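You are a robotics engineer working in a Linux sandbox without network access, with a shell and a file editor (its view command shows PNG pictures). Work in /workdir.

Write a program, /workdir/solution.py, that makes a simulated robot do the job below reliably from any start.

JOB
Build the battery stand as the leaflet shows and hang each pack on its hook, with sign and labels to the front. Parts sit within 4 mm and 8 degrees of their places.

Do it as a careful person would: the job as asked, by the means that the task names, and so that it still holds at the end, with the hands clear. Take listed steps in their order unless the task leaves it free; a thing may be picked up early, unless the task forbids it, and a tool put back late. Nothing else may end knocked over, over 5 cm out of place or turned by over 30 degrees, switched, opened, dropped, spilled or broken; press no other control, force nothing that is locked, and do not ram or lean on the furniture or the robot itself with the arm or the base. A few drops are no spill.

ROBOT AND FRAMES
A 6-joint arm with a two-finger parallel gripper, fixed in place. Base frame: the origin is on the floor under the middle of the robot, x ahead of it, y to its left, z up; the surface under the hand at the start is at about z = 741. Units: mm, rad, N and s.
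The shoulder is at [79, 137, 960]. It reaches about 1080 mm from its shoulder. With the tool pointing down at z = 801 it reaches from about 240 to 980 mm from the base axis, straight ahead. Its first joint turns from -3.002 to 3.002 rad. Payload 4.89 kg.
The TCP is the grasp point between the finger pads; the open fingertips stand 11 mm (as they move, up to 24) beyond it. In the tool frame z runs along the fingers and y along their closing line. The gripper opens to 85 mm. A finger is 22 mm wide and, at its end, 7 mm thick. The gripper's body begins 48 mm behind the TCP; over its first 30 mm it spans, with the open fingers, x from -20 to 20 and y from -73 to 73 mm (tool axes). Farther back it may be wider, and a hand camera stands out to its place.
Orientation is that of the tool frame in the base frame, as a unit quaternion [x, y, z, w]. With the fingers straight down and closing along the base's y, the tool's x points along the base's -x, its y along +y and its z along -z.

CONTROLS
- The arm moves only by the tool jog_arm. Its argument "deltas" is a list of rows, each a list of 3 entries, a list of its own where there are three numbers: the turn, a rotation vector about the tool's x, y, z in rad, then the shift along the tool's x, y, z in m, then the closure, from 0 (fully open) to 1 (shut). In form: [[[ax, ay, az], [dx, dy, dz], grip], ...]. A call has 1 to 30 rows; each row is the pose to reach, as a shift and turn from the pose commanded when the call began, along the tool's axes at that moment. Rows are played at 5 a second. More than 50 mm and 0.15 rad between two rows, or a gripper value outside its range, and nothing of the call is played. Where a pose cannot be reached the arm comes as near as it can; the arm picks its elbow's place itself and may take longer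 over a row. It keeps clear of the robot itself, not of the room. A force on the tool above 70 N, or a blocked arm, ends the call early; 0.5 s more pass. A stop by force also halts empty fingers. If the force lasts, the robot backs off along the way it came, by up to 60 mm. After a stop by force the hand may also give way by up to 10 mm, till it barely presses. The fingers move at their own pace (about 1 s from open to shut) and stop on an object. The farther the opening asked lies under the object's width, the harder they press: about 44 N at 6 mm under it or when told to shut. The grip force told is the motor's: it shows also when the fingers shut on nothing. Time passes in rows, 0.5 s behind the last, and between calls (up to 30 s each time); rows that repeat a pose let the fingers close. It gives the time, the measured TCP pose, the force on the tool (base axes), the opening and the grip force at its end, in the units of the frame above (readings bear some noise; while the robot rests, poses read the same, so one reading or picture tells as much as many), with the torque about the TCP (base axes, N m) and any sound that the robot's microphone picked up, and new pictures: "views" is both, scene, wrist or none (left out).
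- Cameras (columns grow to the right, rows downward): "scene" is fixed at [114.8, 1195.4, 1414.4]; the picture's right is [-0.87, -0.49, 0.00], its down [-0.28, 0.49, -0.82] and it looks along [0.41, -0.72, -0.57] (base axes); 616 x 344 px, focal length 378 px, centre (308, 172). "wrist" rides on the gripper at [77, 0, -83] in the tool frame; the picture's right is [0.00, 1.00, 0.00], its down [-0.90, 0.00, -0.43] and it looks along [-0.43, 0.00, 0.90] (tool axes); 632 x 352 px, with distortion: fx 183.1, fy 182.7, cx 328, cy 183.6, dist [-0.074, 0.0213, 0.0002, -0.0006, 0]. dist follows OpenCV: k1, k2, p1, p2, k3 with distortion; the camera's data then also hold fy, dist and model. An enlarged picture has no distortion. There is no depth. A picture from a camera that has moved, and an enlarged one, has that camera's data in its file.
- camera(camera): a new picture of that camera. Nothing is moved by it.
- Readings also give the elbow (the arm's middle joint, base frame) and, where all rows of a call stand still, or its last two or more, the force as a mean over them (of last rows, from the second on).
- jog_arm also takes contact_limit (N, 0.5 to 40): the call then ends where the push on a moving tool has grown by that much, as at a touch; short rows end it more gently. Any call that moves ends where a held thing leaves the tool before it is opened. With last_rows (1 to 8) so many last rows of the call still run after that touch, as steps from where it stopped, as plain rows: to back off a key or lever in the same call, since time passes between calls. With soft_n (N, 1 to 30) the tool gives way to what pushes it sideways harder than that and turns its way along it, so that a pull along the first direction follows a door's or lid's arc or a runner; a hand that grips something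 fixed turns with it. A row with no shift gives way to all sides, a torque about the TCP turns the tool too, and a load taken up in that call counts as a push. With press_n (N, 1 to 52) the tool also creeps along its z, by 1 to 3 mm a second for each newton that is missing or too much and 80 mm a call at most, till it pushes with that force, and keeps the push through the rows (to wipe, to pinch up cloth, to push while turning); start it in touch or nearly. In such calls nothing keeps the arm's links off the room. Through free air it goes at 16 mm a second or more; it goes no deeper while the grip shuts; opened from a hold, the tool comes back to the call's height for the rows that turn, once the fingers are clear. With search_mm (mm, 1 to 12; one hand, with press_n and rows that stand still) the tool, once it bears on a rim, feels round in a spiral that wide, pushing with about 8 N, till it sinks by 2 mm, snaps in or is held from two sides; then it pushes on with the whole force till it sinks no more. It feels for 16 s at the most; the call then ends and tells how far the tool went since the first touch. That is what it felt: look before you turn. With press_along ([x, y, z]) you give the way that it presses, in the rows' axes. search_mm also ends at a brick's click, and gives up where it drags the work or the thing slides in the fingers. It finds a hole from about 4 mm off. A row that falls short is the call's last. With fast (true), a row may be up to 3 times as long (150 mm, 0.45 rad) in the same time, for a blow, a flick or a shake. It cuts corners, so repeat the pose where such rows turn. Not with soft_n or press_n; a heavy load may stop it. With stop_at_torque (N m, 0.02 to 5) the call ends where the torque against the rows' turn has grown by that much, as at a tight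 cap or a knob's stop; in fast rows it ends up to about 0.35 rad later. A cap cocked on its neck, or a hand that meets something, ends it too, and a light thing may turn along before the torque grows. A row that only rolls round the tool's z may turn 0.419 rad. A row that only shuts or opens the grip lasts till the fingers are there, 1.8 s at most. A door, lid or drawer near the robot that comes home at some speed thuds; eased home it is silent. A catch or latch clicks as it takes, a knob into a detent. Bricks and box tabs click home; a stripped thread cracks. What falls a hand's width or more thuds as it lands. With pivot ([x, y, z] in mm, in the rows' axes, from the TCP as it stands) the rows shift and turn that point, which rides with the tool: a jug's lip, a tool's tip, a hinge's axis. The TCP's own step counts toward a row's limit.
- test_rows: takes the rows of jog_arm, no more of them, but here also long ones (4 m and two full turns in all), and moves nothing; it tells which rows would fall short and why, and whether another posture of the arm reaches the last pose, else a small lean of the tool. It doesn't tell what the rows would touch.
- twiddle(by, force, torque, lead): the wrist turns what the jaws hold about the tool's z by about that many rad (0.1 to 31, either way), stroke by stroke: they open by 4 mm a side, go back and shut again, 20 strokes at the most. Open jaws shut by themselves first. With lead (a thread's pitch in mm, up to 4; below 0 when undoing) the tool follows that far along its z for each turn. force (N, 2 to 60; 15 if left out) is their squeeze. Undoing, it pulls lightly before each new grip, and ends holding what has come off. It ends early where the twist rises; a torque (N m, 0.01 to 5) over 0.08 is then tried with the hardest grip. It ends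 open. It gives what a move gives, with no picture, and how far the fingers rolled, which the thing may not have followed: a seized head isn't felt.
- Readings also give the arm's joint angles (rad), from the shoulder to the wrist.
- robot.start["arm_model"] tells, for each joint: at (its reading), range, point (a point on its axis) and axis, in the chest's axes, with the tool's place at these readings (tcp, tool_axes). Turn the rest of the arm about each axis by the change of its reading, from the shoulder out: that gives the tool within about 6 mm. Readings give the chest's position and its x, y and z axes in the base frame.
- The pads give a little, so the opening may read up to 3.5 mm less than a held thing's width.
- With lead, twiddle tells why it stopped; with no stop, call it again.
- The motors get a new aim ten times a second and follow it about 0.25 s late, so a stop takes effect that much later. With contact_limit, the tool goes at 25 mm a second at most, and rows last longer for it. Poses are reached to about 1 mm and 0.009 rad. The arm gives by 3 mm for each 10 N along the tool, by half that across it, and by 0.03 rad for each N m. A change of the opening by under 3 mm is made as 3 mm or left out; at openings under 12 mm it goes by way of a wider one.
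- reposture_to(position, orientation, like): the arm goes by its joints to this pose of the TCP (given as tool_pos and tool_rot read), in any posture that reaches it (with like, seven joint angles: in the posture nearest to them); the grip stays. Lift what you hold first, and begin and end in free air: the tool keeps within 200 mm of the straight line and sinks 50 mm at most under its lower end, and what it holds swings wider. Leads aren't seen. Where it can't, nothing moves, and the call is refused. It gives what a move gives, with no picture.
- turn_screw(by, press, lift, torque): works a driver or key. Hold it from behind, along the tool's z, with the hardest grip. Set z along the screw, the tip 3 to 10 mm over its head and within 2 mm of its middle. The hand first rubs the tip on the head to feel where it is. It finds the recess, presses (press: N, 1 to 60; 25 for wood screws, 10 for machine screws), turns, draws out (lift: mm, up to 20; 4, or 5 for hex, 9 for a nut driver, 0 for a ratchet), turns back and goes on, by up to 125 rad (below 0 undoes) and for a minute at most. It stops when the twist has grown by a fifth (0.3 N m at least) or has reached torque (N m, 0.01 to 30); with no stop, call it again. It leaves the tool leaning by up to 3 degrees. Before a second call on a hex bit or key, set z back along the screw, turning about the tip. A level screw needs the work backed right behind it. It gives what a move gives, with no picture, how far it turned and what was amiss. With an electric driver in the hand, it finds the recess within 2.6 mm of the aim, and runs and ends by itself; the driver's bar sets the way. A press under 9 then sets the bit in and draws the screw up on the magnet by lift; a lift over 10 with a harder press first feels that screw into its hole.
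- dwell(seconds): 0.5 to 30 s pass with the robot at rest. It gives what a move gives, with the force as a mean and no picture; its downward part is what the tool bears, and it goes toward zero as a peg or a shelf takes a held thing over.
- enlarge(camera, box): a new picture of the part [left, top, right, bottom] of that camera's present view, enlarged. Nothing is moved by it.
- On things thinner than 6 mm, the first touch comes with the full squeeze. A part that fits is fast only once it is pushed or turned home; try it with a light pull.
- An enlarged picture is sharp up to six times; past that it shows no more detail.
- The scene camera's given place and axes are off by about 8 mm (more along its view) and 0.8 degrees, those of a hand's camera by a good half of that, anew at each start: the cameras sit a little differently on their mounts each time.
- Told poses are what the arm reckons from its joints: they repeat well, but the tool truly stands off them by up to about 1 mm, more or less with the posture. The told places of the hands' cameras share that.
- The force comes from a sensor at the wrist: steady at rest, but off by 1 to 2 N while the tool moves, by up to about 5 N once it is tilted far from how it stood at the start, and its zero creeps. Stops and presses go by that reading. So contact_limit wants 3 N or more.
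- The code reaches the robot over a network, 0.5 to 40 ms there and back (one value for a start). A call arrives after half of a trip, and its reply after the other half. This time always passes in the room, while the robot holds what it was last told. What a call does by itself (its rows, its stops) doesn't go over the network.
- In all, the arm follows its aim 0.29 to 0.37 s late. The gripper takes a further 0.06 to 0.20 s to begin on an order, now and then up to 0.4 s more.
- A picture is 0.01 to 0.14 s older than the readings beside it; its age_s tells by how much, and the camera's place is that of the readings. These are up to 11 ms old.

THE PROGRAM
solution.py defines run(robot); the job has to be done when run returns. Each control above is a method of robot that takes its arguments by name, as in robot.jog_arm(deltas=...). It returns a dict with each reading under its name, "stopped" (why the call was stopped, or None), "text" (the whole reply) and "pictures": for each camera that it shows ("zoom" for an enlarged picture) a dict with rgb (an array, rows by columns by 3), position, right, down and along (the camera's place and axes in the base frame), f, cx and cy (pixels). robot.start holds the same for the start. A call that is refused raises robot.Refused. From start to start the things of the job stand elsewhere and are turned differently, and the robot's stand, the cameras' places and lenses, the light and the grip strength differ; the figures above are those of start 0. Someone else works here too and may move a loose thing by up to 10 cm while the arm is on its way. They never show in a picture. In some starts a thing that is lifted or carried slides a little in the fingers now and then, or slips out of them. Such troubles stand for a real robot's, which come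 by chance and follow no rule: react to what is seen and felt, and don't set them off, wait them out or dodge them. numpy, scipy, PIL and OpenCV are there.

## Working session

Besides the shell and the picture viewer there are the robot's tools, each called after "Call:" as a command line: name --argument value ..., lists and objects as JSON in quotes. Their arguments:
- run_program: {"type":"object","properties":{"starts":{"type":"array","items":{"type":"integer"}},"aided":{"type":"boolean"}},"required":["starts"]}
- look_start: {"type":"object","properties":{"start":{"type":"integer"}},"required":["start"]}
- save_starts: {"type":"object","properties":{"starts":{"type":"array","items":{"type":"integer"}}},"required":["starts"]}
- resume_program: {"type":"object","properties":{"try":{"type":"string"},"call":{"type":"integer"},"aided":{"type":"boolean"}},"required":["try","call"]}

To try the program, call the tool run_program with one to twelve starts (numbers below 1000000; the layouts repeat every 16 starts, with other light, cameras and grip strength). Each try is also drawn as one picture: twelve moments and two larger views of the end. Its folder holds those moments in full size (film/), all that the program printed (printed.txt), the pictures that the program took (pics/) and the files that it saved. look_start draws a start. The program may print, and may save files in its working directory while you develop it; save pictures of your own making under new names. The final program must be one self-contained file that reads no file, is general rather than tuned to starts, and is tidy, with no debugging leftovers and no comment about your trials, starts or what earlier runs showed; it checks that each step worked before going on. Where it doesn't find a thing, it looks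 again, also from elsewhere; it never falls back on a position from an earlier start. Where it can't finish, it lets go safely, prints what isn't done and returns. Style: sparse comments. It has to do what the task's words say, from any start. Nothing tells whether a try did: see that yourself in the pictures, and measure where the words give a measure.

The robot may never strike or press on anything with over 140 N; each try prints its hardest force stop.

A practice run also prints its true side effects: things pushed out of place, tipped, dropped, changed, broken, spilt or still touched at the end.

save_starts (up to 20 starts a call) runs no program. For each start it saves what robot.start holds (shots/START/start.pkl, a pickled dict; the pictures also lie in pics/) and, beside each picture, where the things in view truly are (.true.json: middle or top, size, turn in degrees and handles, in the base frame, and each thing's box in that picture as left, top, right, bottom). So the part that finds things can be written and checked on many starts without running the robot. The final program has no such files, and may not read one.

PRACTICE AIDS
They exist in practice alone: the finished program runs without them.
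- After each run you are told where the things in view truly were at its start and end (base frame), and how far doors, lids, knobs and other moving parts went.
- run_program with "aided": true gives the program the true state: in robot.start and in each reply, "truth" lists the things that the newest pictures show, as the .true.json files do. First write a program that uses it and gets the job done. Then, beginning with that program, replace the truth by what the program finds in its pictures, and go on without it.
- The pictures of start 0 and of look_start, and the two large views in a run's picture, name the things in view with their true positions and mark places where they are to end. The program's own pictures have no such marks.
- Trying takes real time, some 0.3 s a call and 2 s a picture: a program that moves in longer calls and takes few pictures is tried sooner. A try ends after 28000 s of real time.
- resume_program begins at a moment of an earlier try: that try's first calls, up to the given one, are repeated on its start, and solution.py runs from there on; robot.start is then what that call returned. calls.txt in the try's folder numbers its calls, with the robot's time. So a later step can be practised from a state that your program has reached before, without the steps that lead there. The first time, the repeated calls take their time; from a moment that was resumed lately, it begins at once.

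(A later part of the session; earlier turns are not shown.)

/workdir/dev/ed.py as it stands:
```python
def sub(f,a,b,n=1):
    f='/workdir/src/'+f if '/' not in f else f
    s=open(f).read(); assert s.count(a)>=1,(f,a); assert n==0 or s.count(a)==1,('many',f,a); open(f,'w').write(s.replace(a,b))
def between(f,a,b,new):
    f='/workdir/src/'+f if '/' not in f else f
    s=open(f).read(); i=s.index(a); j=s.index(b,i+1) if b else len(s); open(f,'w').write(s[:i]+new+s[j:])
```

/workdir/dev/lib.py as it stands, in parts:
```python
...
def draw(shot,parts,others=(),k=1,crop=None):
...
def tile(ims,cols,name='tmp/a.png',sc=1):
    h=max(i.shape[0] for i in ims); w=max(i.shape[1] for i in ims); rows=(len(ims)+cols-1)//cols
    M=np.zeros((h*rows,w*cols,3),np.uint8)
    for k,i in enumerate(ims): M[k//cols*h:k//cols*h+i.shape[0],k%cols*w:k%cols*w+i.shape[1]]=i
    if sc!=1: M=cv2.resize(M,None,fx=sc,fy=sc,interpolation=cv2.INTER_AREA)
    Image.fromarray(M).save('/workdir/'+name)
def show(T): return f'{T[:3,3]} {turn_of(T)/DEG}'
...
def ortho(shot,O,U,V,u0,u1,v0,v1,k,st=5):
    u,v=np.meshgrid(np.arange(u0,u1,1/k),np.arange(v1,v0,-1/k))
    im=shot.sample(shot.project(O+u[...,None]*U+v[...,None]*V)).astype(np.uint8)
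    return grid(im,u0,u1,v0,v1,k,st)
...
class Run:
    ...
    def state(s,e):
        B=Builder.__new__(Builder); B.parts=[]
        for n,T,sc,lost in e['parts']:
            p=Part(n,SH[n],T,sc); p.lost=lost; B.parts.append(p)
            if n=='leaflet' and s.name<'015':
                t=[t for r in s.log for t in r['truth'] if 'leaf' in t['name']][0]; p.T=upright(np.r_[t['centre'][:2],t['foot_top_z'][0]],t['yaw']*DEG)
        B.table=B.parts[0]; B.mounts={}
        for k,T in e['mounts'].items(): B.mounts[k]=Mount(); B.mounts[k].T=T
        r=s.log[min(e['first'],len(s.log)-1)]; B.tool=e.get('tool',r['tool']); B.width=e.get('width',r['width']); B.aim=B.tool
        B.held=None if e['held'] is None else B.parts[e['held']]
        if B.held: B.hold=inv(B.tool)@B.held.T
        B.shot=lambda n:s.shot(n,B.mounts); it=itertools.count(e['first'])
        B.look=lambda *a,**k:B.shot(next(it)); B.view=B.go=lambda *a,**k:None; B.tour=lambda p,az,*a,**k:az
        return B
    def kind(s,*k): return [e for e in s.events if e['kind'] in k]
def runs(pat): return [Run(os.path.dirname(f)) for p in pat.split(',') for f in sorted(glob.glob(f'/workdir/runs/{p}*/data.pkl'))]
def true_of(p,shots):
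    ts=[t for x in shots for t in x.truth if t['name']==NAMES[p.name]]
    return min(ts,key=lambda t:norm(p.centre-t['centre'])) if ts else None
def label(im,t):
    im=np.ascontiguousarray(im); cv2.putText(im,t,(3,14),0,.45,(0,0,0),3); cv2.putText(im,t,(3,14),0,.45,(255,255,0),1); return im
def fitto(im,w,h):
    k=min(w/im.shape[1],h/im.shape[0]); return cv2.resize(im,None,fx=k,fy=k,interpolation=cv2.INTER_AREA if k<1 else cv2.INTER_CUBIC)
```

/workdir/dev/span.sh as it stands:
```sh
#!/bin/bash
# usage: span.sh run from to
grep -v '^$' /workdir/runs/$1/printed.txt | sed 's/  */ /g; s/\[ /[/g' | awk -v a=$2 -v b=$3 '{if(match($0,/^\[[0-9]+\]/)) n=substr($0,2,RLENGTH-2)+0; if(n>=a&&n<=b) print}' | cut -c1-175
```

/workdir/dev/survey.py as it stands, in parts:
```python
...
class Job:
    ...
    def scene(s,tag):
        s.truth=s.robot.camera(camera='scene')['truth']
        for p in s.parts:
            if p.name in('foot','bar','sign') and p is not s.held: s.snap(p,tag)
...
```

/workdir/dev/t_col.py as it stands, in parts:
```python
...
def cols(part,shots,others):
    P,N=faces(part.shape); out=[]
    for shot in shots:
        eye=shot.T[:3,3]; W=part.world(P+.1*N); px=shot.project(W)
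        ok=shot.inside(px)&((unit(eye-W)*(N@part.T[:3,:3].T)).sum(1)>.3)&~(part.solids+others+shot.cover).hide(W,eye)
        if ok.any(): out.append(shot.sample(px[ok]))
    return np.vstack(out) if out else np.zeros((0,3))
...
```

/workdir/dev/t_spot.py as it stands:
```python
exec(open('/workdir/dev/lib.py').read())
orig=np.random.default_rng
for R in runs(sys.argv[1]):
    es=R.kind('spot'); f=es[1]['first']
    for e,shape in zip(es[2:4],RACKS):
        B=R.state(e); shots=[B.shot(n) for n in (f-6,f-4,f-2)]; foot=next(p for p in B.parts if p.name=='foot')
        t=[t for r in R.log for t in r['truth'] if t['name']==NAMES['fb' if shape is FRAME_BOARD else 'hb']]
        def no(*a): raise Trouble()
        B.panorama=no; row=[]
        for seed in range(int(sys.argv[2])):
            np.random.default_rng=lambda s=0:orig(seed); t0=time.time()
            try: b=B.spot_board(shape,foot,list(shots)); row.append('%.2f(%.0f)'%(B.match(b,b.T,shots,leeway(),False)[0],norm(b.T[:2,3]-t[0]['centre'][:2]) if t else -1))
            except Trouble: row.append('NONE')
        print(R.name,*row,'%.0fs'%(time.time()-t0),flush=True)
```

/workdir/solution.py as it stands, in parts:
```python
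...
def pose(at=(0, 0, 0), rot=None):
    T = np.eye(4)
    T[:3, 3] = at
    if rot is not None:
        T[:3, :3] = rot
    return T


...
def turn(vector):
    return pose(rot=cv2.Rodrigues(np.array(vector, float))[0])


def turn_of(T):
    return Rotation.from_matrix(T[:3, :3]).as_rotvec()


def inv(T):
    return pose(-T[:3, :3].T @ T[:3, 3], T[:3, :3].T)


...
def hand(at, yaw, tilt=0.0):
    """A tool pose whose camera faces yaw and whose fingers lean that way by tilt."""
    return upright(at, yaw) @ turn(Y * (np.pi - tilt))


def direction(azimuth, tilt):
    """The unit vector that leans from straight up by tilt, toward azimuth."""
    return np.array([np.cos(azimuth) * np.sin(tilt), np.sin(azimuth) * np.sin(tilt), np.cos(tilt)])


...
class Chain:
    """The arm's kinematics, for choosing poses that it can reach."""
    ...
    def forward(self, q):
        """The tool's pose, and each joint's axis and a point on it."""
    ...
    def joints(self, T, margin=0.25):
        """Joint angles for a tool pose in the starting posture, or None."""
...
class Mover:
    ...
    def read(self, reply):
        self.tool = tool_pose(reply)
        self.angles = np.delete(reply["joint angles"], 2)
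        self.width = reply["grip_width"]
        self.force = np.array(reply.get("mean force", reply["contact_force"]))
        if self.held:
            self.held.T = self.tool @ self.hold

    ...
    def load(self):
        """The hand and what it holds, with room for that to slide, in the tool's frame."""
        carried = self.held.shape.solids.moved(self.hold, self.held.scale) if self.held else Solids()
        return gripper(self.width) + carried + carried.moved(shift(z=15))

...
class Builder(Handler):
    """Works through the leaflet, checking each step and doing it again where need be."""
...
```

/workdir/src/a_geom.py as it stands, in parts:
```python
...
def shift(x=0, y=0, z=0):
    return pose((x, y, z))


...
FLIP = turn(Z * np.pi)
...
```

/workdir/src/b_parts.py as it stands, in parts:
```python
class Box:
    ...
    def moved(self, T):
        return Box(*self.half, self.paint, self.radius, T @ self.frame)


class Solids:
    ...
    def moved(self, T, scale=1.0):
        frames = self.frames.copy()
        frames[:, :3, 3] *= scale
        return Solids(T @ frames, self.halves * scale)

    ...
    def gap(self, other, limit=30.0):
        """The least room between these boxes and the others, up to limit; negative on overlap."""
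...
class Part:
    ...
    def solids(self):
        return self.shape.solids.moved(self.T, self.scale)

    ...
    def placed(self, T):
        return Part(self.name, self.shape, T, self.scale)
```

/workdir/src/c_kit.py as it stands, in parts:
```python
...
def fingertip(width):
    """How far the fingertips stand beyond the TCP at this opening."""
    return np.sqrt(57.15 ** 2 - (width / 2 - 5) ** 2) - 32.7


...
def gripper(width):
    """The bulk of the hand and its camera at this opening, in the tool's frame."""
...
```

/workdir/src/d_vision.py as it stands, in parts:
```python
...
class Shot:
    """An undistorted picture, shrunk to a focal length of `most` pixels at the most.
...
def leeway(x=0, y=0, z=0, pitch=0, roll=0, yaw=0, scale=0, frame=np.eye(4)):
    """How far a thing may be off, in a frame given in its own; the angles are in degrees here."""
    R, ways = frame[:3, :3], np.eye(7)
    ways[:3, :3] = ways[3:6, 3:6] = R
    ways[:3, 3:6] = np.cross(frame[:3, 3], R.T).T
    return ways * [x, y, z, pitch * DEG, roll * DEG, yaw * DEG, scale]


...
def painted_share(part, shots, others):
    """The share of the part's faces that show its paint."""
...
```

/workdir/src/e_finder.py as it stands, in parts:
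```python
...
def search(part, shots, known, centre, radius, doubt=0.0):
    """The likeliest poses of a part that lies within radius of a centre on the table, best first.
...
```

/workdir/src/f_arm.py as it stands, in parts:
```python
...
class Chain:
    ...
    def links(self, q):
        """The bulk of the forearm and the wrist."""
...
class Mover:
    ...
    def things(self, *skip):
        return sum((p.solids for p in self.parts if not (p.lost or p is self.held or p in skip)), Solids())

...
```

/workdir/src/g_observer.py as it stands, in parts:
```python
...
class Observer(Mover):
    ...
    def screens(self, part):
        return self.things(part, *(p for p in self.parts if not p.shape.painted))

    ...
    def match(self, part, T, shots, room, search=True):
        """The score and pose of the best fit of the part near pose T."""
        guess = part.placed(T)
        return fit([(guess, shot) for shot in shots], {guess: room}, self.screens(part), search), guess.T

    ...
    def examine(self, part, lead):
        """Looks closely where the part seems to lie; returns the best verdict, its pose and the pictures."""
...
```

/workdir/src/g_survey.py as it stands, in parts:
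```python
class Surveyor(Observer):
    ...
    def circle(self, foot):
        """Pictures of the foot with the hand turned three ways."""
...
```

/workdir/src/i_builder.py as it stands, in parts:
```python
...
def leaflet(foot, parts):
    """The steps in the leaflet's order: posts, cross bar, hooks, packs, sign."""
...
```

```bash
cd /workdir && cat src/*.py > solution.py && cat >> solution.py <<'EOF'
def run(robot):
    import pickle,re
    B=Builder(robot); rng=np.random.default_rng(int(abs(B.tool[0,3]))); out=[]; c=B.chain
    while len(out)<350:
        at=np.r_[c.points[0,:2],rng.uniform(760,1300)]+rng.uniform(200,650)*direction(rng.uniform(-1.4,1.9),np.pi/2)
        T=pose(at)@turn(direction(rng.uniform(0,6.3),np.pi/2)*rng.uniform(0,1.5)*rng.uniform(.3,1))@hand((0,0,0),rng.uniform(0,6.3))
        q=c.joints(T,0.1)
        if q is None: continue
        qs=[c.home+(q-c.home)*k/30 for k in range(1,31)]
        rows=[[turn_of(D).tolist(), (D[:3, 3] / 1000).tolist(), 0] for D in [inv(B.aim)@c.forward(x)[0] for x in qs]]
        try: out.append((qs,robot.test_rows(deltas=rows)['text']))
        except robot.Refused as e: print(e)
    pickle.dump((c.__dict__,out),open('t.pkl','wb'))
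EOF
cat > tmp/e.py <<'EOF'
exec(open('dev/ed.py').read())
sub('dev/lib.py','B.table=B.parts[0];',"B.chain=Chain(pickle.load(open('/workdir/shots/%d/start.pkl'%(int(s.name.split('/')[1])%16),'rb'))); B.failed_grips=[]; B.table=B.parts[0];")
sub('dev/lib.py',"glob.glob(f'/workdir/runs/{p}*/data.pkl')","glob.glob(f'/workdir/runs/{p}*/data.pkl'.replace('/*/','/'))")
EOF
python tmp/e.py; export OMP_NUM_THREADS=1; python dev/t_spot.py 017_start5 5 & python dev/t_spot.py 017_start2/ 5; wait
```

```text
017/5 0.55(-1) 0.55(-1) 0.55(-1) 0.55(-1) 0.55(-1) 6s
017/2 0.48(-1) 0.48(-1) 0.48(-1) 0.48(-1) 0.48(-1) 7s
017/5 NONE 0.52(3) NONE 0.52(3) 0.52(3) 6s
017/2 NONE 0.60(1) 0.60(1) 0.60(1) 0.60(1) 7s
```

Call:
run_program --starts '[2]' --aided true

```text
start 2: the program ran to its end; ended at 5 s after 350 calls; force stops 0; side effects: none; picture: runs/019_start2/film.png
truly, at the start (base frame, mm): stand foot middle [546.0, 248.0, 756.0], turned 132.0 degrees; forked post middle [690.0, 582.0, 826.0], turned -98.0 degrees; forked post middle [677.0, 484.0, 826.0], turned -98.0 degrees; cross bar middle [588.0, 397.0, 745.0], turned 175.0 degrees; header sign middle [625.0, 541.0, 773.0], turned -98.0 degrees; display hook middle [534.0, 35.0, 767.0], turned -88.0 degrees; battery pack middle [630.0, -39.0, 785.0], turned -88.0 degrees; display hook middle [536.0, -42.0, 767.0], turned -88.0 degrees; battery pack middle [632.0, -116.0, 785.0], turned -88.0 degrees; display hook middle [538.0, -118.0, 767.0], turned -88.0 degrees; battery pack middle [628.0, 38.0, 785.0], turned -88.0 degrees; hook and battery board middle [576.0, -41.0, 752.0], turned -88.0 degrees
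truly, at the end (base frame, mm): stand foot middle [546.0, 248.0, 756.0], turned 132.0 degrees; forked post middle [690.0, 582.0, 826.0], turned -98.0 degrees; forked post middle [677.0, 484.0, 826.0], turned -98.0 degrees; cross bar middle [588.0, 397.0, 745.0], turned 175.0 degrees; header sign middle [625.0, 541.0, 773.0], turned -98.0 degrees; display hook middle [534.0, 35.0, 767.0], turned -88.0 degrees; battery pack middle [630.0, -39.0, 785.0], turned -88.0 degrees; display hook middle [536.0, -42.0, 767.0], turned -88.0 degrees; battery pack middle [632.0, -116.0, 785.0], turned -88.0 degrees; display hook middle [538.0, -118.0, 767.0], turned -88.0 degrees; battery pack middle [628.0, 38.0, 785.0], turned -88.0 degrees; hook and battery board middle [576.0, -41.0, 752.0], turned -88.0 degrees
```

```bash
cd /workdir && cat > tmp/b.py <<'EOF'
exec(open('/workdir/dev/lib.py').read())
import re,collections
d,out=pickle.load(open('runs/019_start2/t.pkl','rb')); c=Chain.__new__(Chain); c.__dict__=d
ok=[];bad=[]
for qs,t in out:
    m=re.search(r'\(row (\d+): ([^;)]*)',t)
    if m: k=int(m[1])-1; bad.append((qs[k],m[2])); ok+=qs[max(0,k-6):max(0,k-1)]
    else: ok+=qs[10::3]+[qs[-1]]
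print(collections.Counter(r for _,r in bad))
ok=np.array(ok); cols={r:c for r,c in zip(sorted({r for _,r in bad}),((255,0,0),(255,255,0),(0,200,255),(255,0,255)))}; print(cols)
def feats(q):
    T,ax,P=c.forward(q); return [(q[1],q[0]),(q[1],q[2]),(q[2],q[3]),(q[3],q[4]),(P[2,0],P[2,1]),(T[0,3],T[1,3])]
FO=np.array([feats(q) for q in ok]); FB=np.array([feats(q) for q,_ in bad]); ims=[]
for i,n in enumerate(('q1,q0','q1,q2','q2,q3','q3,q4','elbow xy','tool xy')):
    im=np.zeros((420,520,3),np.uint8); A=np.vstack([FO[:,i],FB[:,i]]); lo,hi=A.min(0),A.max(0)
    f=lambda v:(int(10+500*(v[0]-lo[0])/(hi-lo)[0]),int(410-380*(v[1]-lo[1])/(hi-lo)[1]))
    for v in FO[:,i]: cv2.circle(im,f(v),1,(0,160,0),-1)
    for v,(_,r) in zip(FB[:,i],bad): cv2.circle(im,f(v),3,cols[r],-1)
    ims.append(label(im,f'{n} {lo} {hi}'))
tile(ims,3)
EOF
python tmp/b.py
```

```text
Counter({'joint 6 at its end (1 is at the shoulder': 45, "the arm would meet the robot's body": 21})
{'joint 6 at its end (1 is at the shoulder': (255, 0, 0), "the arm would meet the robot's body": (255, 255, 0)}
```

View /workdir/tmp/a.png

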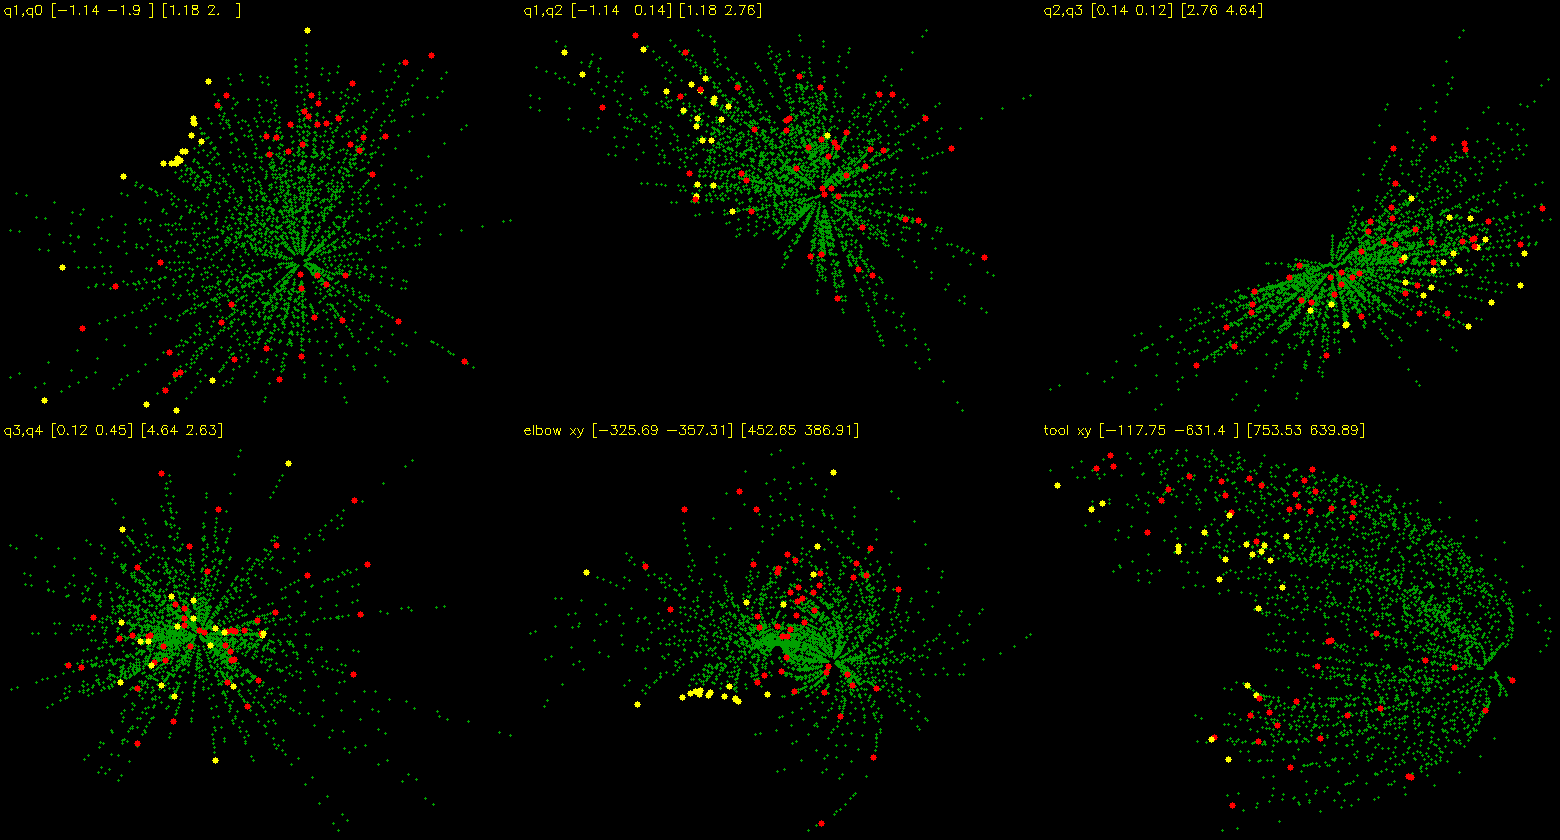

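```bash
cd /workdir && cat >> tmp/b.py <<'EOF'
print(c.home, np.sort([q[5] for q,r in bad if '6' in r]))
print([t for _,t in out if 'joint 6' in t][:3])
for q,r in bad:
    if 'body' in r: T,_,P=c.forward(q); print(q,P[2].round(),T[:3,3].round())
EOF
python tmp/b.py; python - <<'EOF'
exec(open('/workdir/dev/lib.py').read())
fs=[sorted(glob.glob(f'shots/{i}/pics/*scene.png'))[0] for i in range(16)]
tile([np.array(Image.open(f).convert('RGB'))[:,300:] for f in fs],6)
EOF
```

```text
Counter({'joint 6 at its end (1 is at the shoulder': 45, "the arm would meet the robot's body": 21})
{'joint 6 at its end (1 is at the shoulder': (255, 0, 0), "the arm would meet the robot's body": (255, 255, 0)}
[-0.38  0.21  1.62  1.83  1.57 -0.38] [-2.66 -2.44 -2.44 -2.44 -2.4  -2.37 -2.35 -2.34 -2.32 -2.27 -2.26 -2.15 -2.12 -2.12 -2.04 -2.   -1.94 -1.9  -1.89 -1.83 -1.76 -1.69 -1.67  1.51  1.6   1.62  1.68  1.7
  1.82  1.86  1.91  1.96  2.05  2.05  2.16  2.2   2.28  2.36  2.56  2.57  2.61  2.64  2.67  2.69  2.8 ]
['would fall short: row 29, 30 (row 29: joint 6 at its end (1 is at the shoulder); short by 4.0 mm and 0.873 rad; another posture of the arm reaches the last pose)', 'would fall short: row 30 (row 30: joint 6 at its end (1 is at the shoulder); short by 6.0 mm and 1.082 rad; another posture of the arm reaches the last pose)', 'would fall short: row 30 (row 30: joint 6 at its end (1 is at the shoulder); short by 2.0 mm and 0.524 rad; another posture of the arm reaches the last pose)']
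[ 0.66 -0.35  2.34  2.4   1.57 -1.67] [ -60.  -85. 1359.] [ 294.  350. 1017.]
[ 0.76 -0.34  2.    1.63  1.62  1.18] [ -49.  -93. 1360.] [ 225.  324. 1084.]
[ 0.64 -0.37  1.61  1.37  1.54  1.84] [ -68.  -86. 1356.] [ 255.  321. 1256.]
[-1.84 -0.51  2.33  1.12  1.3  -2.21] [ 121.  198. 1331.] [ 227. -146.  991.]
[ 0.69 -0.37  1.69  1.14  2.18  0.47] [ -62.  -91. 1357.] [ 287.  180. 1239.]
[ 0.63 -0.43  2.2   1.87  1.58 -1.8 ] [ -88.  -99. 1346.] [ 251.  300. 1038.]
[ 1.47 -0.22  2.23  2.41  1.58  2.65] [  44.  -92. 1374.] [ -26.  459. 1025.]
[ 0.66 -0.36  2.15  1.77  1.77  2.16] [ -63.  -87. 1357.] [ 267.  271. 1035.]
[-1.8  -0.99  2.6   1.6   1.22  1.28] [ 147.  343. 1194.] [ 241. -181.  949.]
[-1.6  -0.2   1.5   1.3   1.53 -0.76] [  69.   84. 1376.] [ 193. -396. 1238.]
[ 0.63 -0.39  2.38  2.05  1.59  0.38] [ -75.  -91. 1352.] [235. 290. 960.]
[-1.9  -0.37  2.09  1.49  1.28 -1.04] [ 116.  143. 1356.] [ 164. -328. 1048.]
[ 0.5  -0.62  2.62  1.97  1.61 -2.3 ] [-158. -112. 1307.] [177. 206. 897.]
[ 1.04 -0.28  2.28  1.78  1.66 -0.17] [  -6.  -99. 1368.] [106. 299. 948.]
[ 0.75 -0.33  2.42  2.14  1.28 -0.77] [ -44.  -88. 1362.] [151. 363. 940.]
[ 0.86 -0.26  2.14  1.58  1.79 -2.31] [ -15.  -77. 1371.] [188. 274. 996.]
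[ 0.92 -0.3   2.    1.93  1.51  0.89] [ -22.  -96. 1366.] [ 195.  421. 1107.]
[ 1.1  -0.29  2.25  1.98  0.85  1.04] [  -2. -106. 1367.] [ -45.  440. 1038.]
[-0.44 -0.9   2.45  1.4   1.39 -2.2 ] [-238.  148. 1224.] [245. 108. 981.]
[ 1.05 -0.29  1.68  1.13  1.64 -1.89] [  -6. -102. 1367.] [ 105.  316. 1177.]
[2.   0.24 2.03 2.64 2.55 0.94] [  12.   88. 1373.] [-105.  521. 1032.]
```

View /workdir/tmp/a.png

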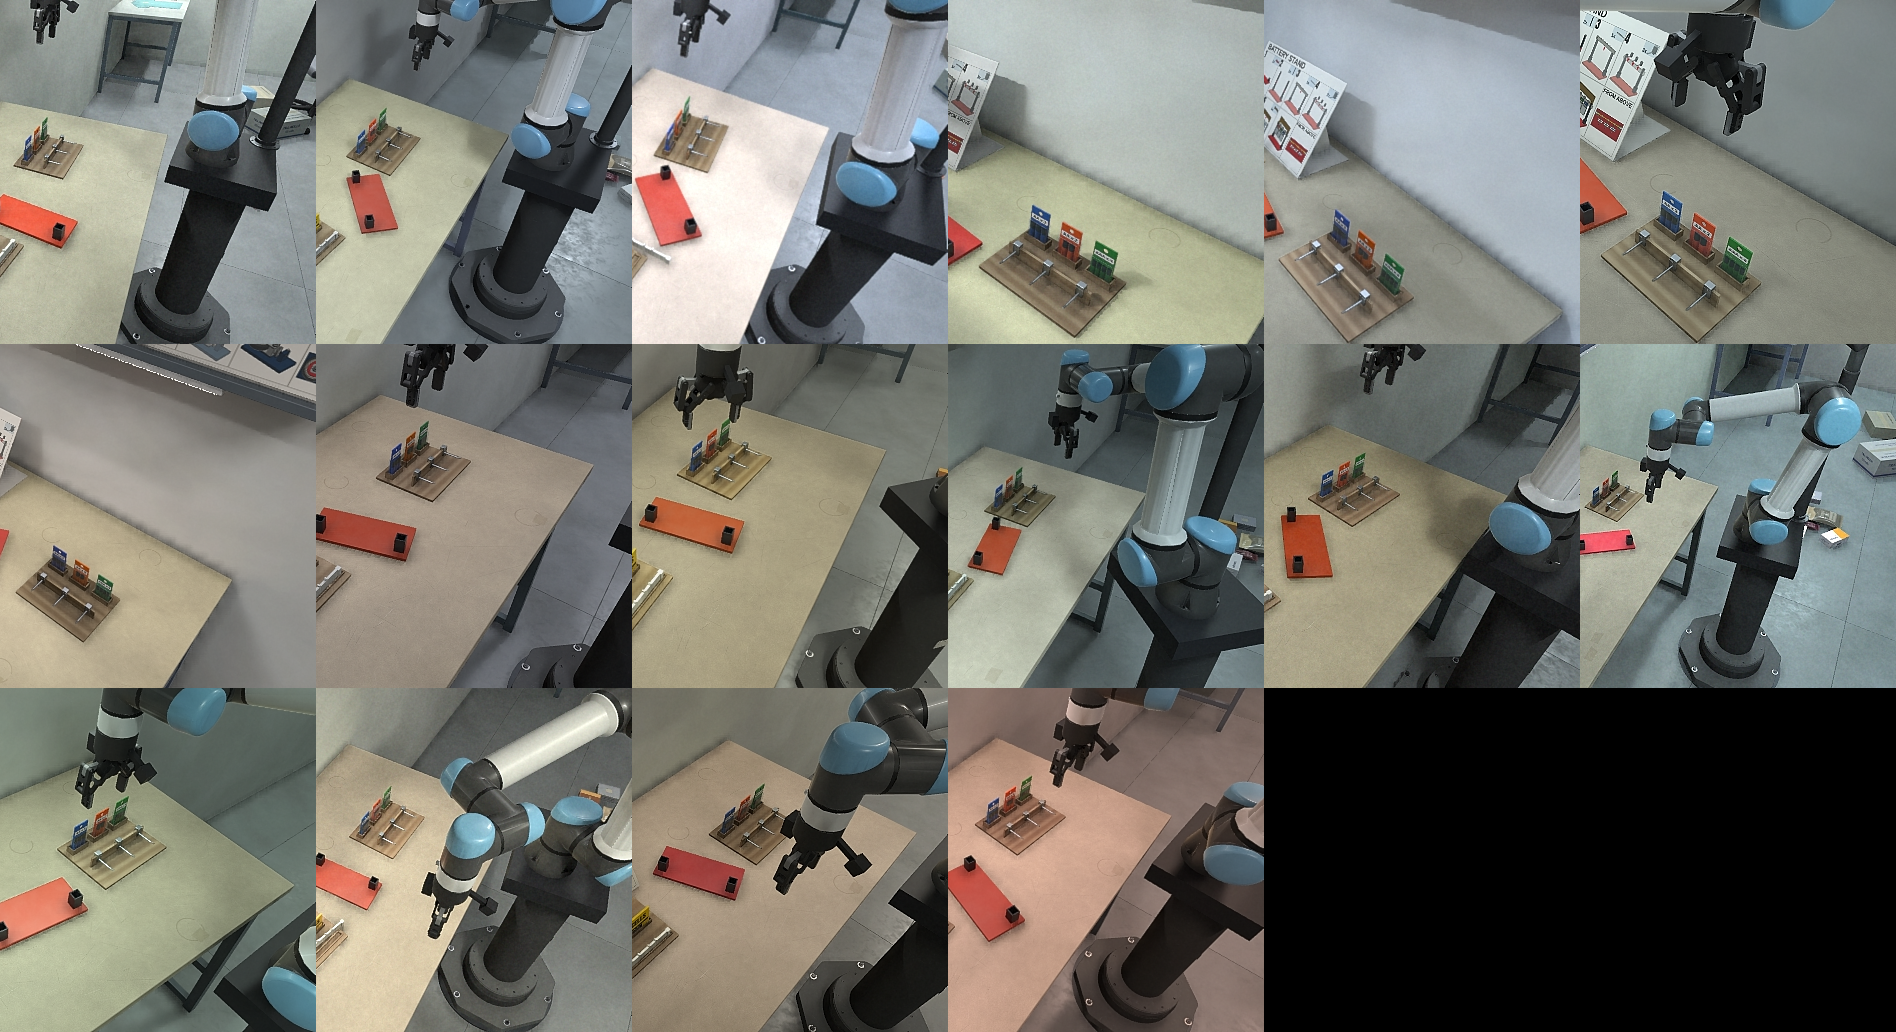

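```bash
cd /workdir && cat > dev/t_ex1.py <<'EOF'
exec(open('/workdir/dev/lib.py').read())
ims=[]
for a in sys.argv[1:]:
    r,call=a.split(':'); R=Run(r); e=[e for e in R.kind('examine') if e['call']<int(call)][-1]; B=R.state(e); p=B.parts[e['index']]
    v=B.verdict; res=[]
    def verdict(*a): r=v(*a); res.append(r); return r
    B.verdict=verdict
    sc,T,shots=B.examine(p,p.placed(e['lead'])); g=p.placed(T); t=true_of(g,shots)
    print(a,p.name,'%.2f'%sc,[round(B.match(p,T,[s],leeway(),False)[0].item(),2) for s in shots],'paint %.2f gap %.1f'%(painted_share(g,shots,B.screens(p)),g.solids.gap(B.things())),g.centre-t['centre'],['%.2f/%.1f'%(s,T[2,2]) for s,T in res])
    ims+=[label(fitto(draw(s,[g],B.screens(p)),620,350),a) for s in shots]
tile(ims,3)
EOF
export OMP_NUM_THREADS=1; python dev/t_ex1.py 017_start27:100 017_start27:199 017_start11:119
```

```text
017_start27:100 post 0.53 [0.59, 0.5, 0.56] paint 0.79 gap -0.9 [-0.39  0.21  0.05] ['0.52/0.0', '0.52/0.0', '0.53/0.0', '0.53/0.0', '0.49/-0.0', '0.49/-0.0', '0.49/-0.0', '0.53/0.0', '0.44/0.0', '0.44/0.0', '0.52/0.0', '0.49/-0.0', '0.49/-0.0', '0.44/-0.0', '0.44/-0.0']
017_start27:199 fb 0.27 [0.32, 0.29, 0.26] paint 1.00 gap -1.1 [ 0.05 -0.36 -0.73] ['0.27/1.0', '0.27/1.0', '0.27/1.0', '0.28/1.0', '0.17/1.0', '0.12/1.0', '0.12/1.0', '0.27/1.0', '0.17/1.0']
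017_start11:119 cross bar 0.66 [0.81, 0.79, 0.62] paint 0.78 gap -4.2 [ 0.69 -0.1  -3.26] ['0.28/1.0', '0.60/1.0', '0.60/1.0', '0.35/1.0', '0.36/1.0', '0.34/1.0', '0.34/1.0', '0.60/1.0', '0.60/1.0', '0.66/-1.0', '0.66/-1.0']
```

View /workdir/tmp/a.png

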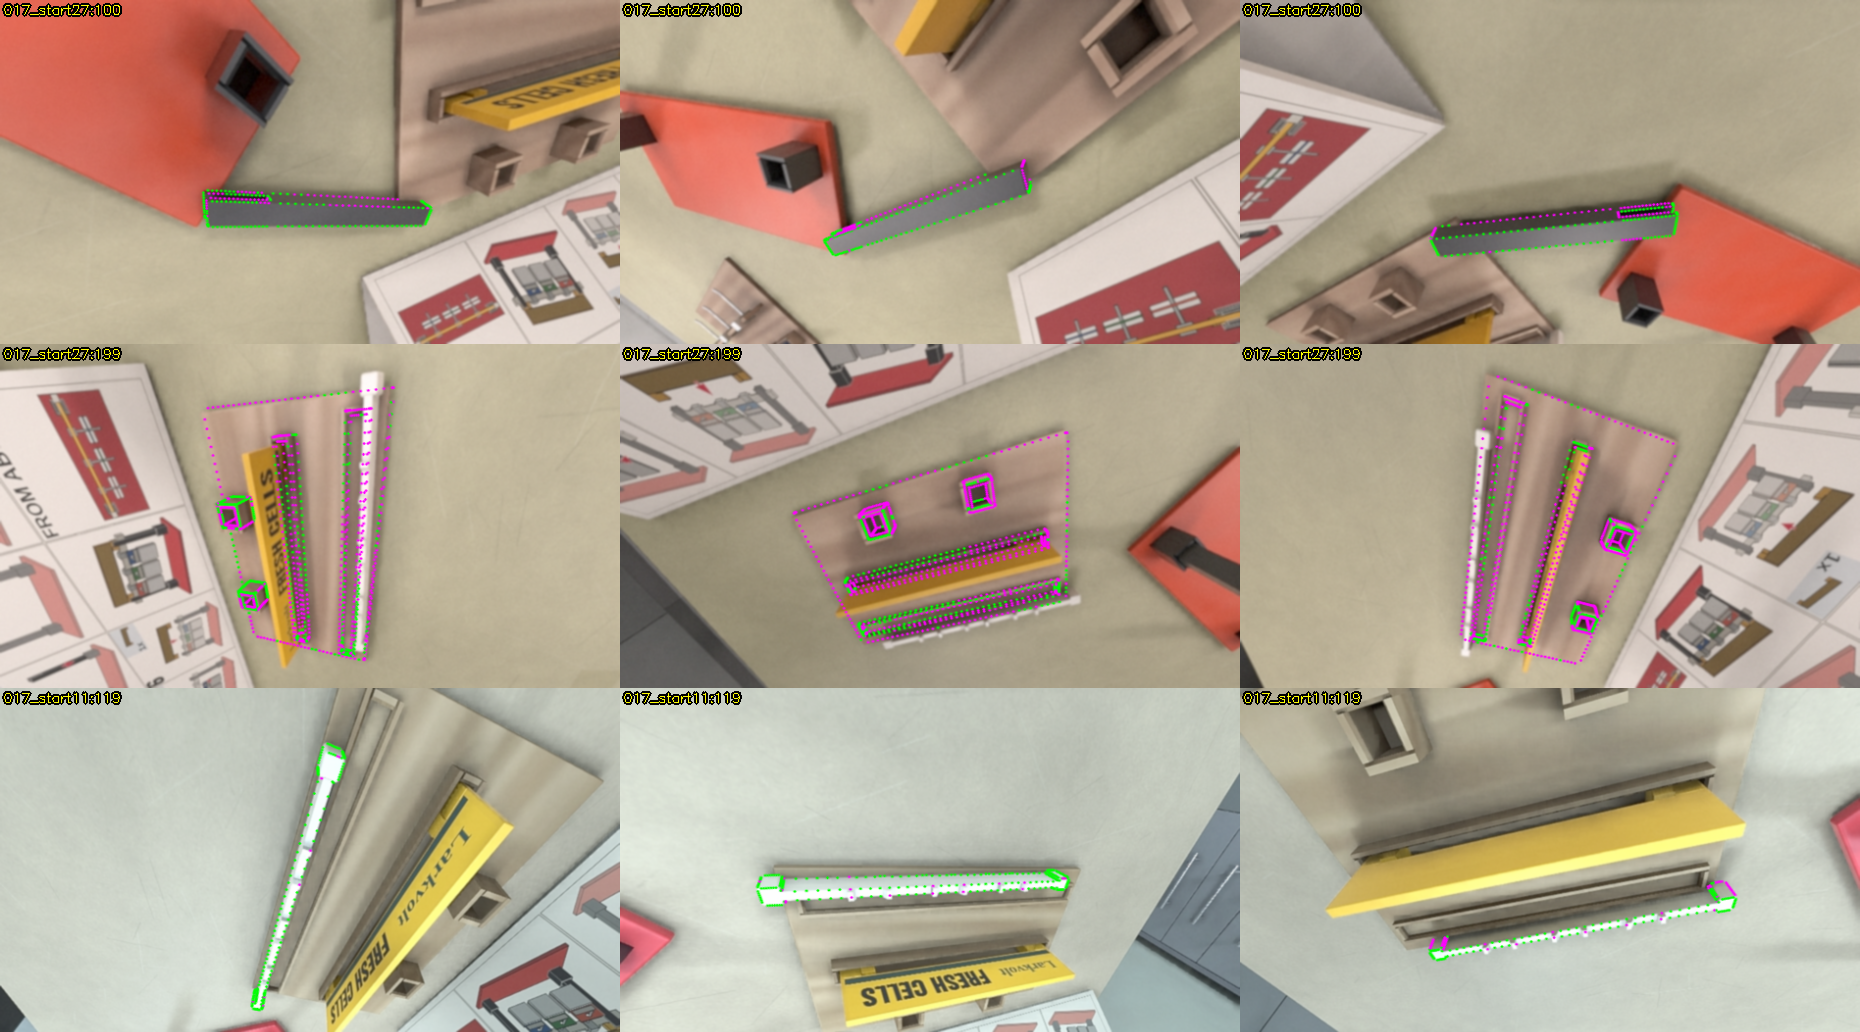

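```bash
cd /workdir && dev/span.sh 017_start8 345 372; cat > tmp/p.py <<'EOF'
exec(open('/workdir/dev/lib.py').read())
def gaps(B,T,load,skip=()):
    q=B.chain.joints(T,-.1); 
    if q is None: return None
    return q,[(p.name,round(float(g),1)) for p in B.parts if p is not B.held and p not in skip and (g:=load.moved(T).gap(p.solids))<10],[(p.name,round(float(g),1)) for p in B.parts if p is not B.held and (g:=B.chain.links(q).gap(p.solids))<20]
R=Run('017_start8'); e=[e for e in R.kind('confirm') if e['call']<366 and e['held']][-1]; B=R.state(e); foot=next(p for p in B.parts if p.name=='foot'); st=leaflet(foot,B.parts)[8]
print(e['call'],B.held.name,show(B.tool))
for s in (shift(0,-55,120),shift(0,-55,60),shift(0,-55,7),shift(0,-40,7),shift()): print(gaps(B,st.place()@s@inv(B.hold),B.load()))
R=Run('017_start13'); e=[e for e in R.kind('measure') if e['call']>126][0]; B=R.state(e); foot=next(p for p in B.parts if p.name=='foot'); st=leaflet(foot,B.parts)[2]; p=st.part
for x in (0,-29,29):
  G=pose(np.array([x,0,18.5])*p.scale)@turn(Y*np.pi)@shift(z=-fingertip(6))
  for T in (p.T,p.T@FLIP,st.place(),st.place()@FLIP): print(x,gaps(B,T@G,gripper(20),[p]))
EOF
python tmp/p.py; dev/span.sh 017_start13 126 160
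```

```text
[348] measure hook 0.57 [0.1 -1. 0.3][1.1 -0.2 -0.2] ERR [-0. -0.7 0.4] yaw -0.1 tilt 4.0/4 
[348] measure green pack 0.83 [0.1 1. 0.8][1.3 -0. -0.2] ERR [0.6 -0.3 0.5] yaw -0.0 tilt 1.3/2 mark 0.75
[348] check green pack True [0.2 1. 1.2]
[348] ===== blue pack 1 t 571.8
[353] measure hook 0.61 [0.3 -0.5 0.1][2.5 -0.1 0.2] ERR [0.4 -0.6 -0.7] yaw 0.2 tilt 3.4/4 
[357] measure blue pack 0.87 [0.4 0.2 0.4][0. -0.1 -0.2] ERR [-0.3 -0.3 0.3] yaw -0.3 tilt 0.1/0 mark 0.88
[357] take blue pack [-16.7 0. 87.4][180. 0. -0.] lean 0
[360] confirm blue pack 0.82 [0. 0.4 0. ][0.2 -0.1 0.2] ERR [-0.4 -0.1 0.3] yaw -0.2 tilt 0.4/0
[365] took 2.7 71.8 [-0.3 0.5 0.1]
Trying again: there is no free way for the arm.
[366] ===== blue pack 2 t 608.3
[370] measure hook 0.57 [-0.2 -0. 0.4][-0. 0.2 -0.3] ERR [0.1 -0.6 -0.3] yaw -0.0 tilt 3.4/4 
Trying again: there is no free way for the arm.
[370] ===== blue pack 3 t 615.2
[370] ASIDE
318 green pack [271.8 586.6 903.8] [  77.39 -162.51   -0.18]
(array([1.  , 0.44, 1.35, 1.79, 1.57, 0.11]), [], [])
(array([1.  , 0.48, 1.45, 1.93, 1.57, 0.11]), [], [])
(array([1.  , 0.53, 1.52, 2.05, 1.57, 0.11]), [], [])
(array([1.02, 0.54, 1.5 , 2.04, 1.57, 0.13]), [('hook', 6.9)], [])
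(array([1.08, 0.57, 1.46, 2.04, 1.57, 0.19]), [('post', 2.0), ('cross bar', 10.0), ('hook', -8.4)], [])
0 (array([0.64, 0.88, 1.26, 2.14, 1.57, 2.57]), [('fb', 7.9), ('sign', -0.9)], [])
0 (array([ 0.64,  0.88,  1.26,  2.14,  1.57, -0.57]), [('fb', 7.9), ('sign', -0.9)], [])
0 (array([ 0.26,  0.41,  1.68,  2.09,  1.57, -2.81]), [], [])
0 (array([0.26, 0.41, 1.68, 2.09, 1.57, 0.33]), [], [])
-29 (array([0.65, 0.93, 1.15, 2.08, 1.57, 2.59]), [('fb', 6.0), ('sign', -0.9)], [])
-29 (array([ 0.62,  0.83,  1.36,  2.19,  1.57, -0.59]), [('fb', 9.9), ('sign', -1.0)], [])
-29 (array([ 0.25,  0.46,  1.6 ,  2.06,  1.57, -2.82]), [], [])
-29 (array([0.28, 0.36, 1.75, 2.11, 1.57, 0.35]), [], [])
29 (array([0.62, 0.83, 1.36, 2.19, 1.57, 2.55]), [('fb', 9.9), ('sign', -1.0)], [])
29 (array([ 0.65,  0.93,  1.15,  2.08,  1.57, -0.55]), [('fb', 6.0), ('sign', -0.9)], [])
29 (array([ 0.28,  0.36,  1.75,  2.11,  1.57, -2.79]), [], [])
29 (array([0.25, 0.46, 1.6 , 2.06, 1.57, 0.32]), [], [])
[126] EXAMINE cross bar [577.5 597.3 751.2] 0.63 [592.4 558.6 738.8][0.3 -0.1 -111. ] ERR [-0.7 0.1 0.5] yaw -0.0 tilt 0.3/0
[126] RESTAGE cross bar
Trying again: the fingers can't get at the cross bar.
[126] ===== cross bar 2 t 207.5
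[133] measure post 0.74 [0.1 0.2 0.2][-0. 0. -0.1] ERR [-0.1 -0.3 0.9] yaw 0.1 tilt 0.2/0 
[133] measure post 0.73 [-1.1 1.6 0.2][0.4 0.4 0.4] ERR [-0. -0.5 0.8] yaw 0.2 tilt 0.2/0 
[137] measure cross bar 0.61 [-0.1 -0.4 -0.2][0. 0.1 0.1] ERR [-0.8 -0.3 0.4] yaw 0.1 tilt 0.3/0 
[137] RESTAGE cross bar
Trying again: the fingers can't get at the cross bar.
[137] ===== cross bar 3 t 261.4
[143] measure post 0.73 [0.1 0. -0.2][0. -0.1 0. ] ERR [-0.1 -0.3 0.6] yaw 0.1 tilt 0.1/0 
[143] measure post 0.73 [0.4 -0.1 0. ][-0. -0.1 -0.1] ERR [0.3 -0.5 0.8] yaw 0.1 tilt 0.3/0 
[147] measure cross bar 0.60 [0.2 0.3 0.2][0.2 -0.1 -0. ] ERR [-0.6 -0.1 0.5] yaw 0.0 tilt 0.5/0 
[147] take cross bar [0. 0. 43.8][180. 0. -0.] lean 1
[150] confirm cross bar 0.71 [-0.2 -0. -0. ][-0.3 -0. -0. ] ERR [-0.8 -0.1 0.5] yaw -0.0 tilt 0.3/0
[158] took 5.5 23.9 [-0.3 0.1 3.6]
```

```bash
cd /workdir && cat >> dev/lib.py <<'EOF'
def gaps(B,T,load,skip=()):
    q=B.chain.joints(T,-.1)
    if q is None: return None
    return q,[(p.name,round(float(g),1)) for p in B.parts if p is not B.held and p not in skip and (g:=load.moved(T).gap(p.solids))<10],[(p.name,round(float(g),1)) for p in B.parts if p is not B.held and (g:=B.chain.links(q).gap(p.solids))<20]
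def steps_of(B): return leaflet(next(p for p in B.parts if p.name=='foot'),B.parts)
EOF
cat > tmp/p.py <<'EOF'
exec(open('/workdir/dev/lib.py').read())
R=Run('017_start8'); e=[e for e in R.kind('measure') if e['call']>=366][0]; B=R.state(e); st=steps_of(B)[8]
print(e['call'],B.held.name,show(B.tool),gaps(B,B.tool,B.load()))
for s in (shift(0,-55,120),shift(0,-55,60),shift(0,-55,7),shift(0,-40,7),shift()): print(gaps(B,st.place()@s@inv(B.hold),B.load()))
R=Run('014_start0'); B=R.state(R.kind('measure')[0])
rgb,told,f,c,T,w,lf,lh=pickle.load(open('runs/016_start0/g.pkl','rb'))[2]
s=Shot.__new__(Shot); s.rgb=255*(rgb/255)**.5; s.told=told; s.f=f; s.centre=c; s.mount=B.mounts['scene']; print(w,fingertip(w))
tile([ortho(s,T[:3,3]-10*T[:3,0],T[:3,1],-T[:3,2],-80,80,-30,110,6,5)],1)
EOF
python tmp/p.py
```

```text
366 blue pack [394.2 545.1 888.1] [160.71 -80.81   1.08] (array([ 0.81,  0.47,  1.66,  2.13,  1.58, -1.4 ]), [], [])
(array([ 1.  ,  0.36,  1.47,  1.84,  1.57, -3.03]), [], [])
(array([ 1.  ,  0.4 ,  1.57,  1.98,  1.57, -3.03]), [], [])
(array([ 1.  ,  0.46,  1.64,  2.1 ,  1.57, -3.03]), [], [])
(array([ 1.03,  0.47,  1.62,  2.1 ,  1.57, -3.01]), [('hook', 6.8)], [])
(array([ 1.09,  0.5 ,  1.58,  2.09,  1.57, -2.95]), [('hook', -8.4), ('green pack', 4.0)], [])
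30.4 23.53239724571592
```

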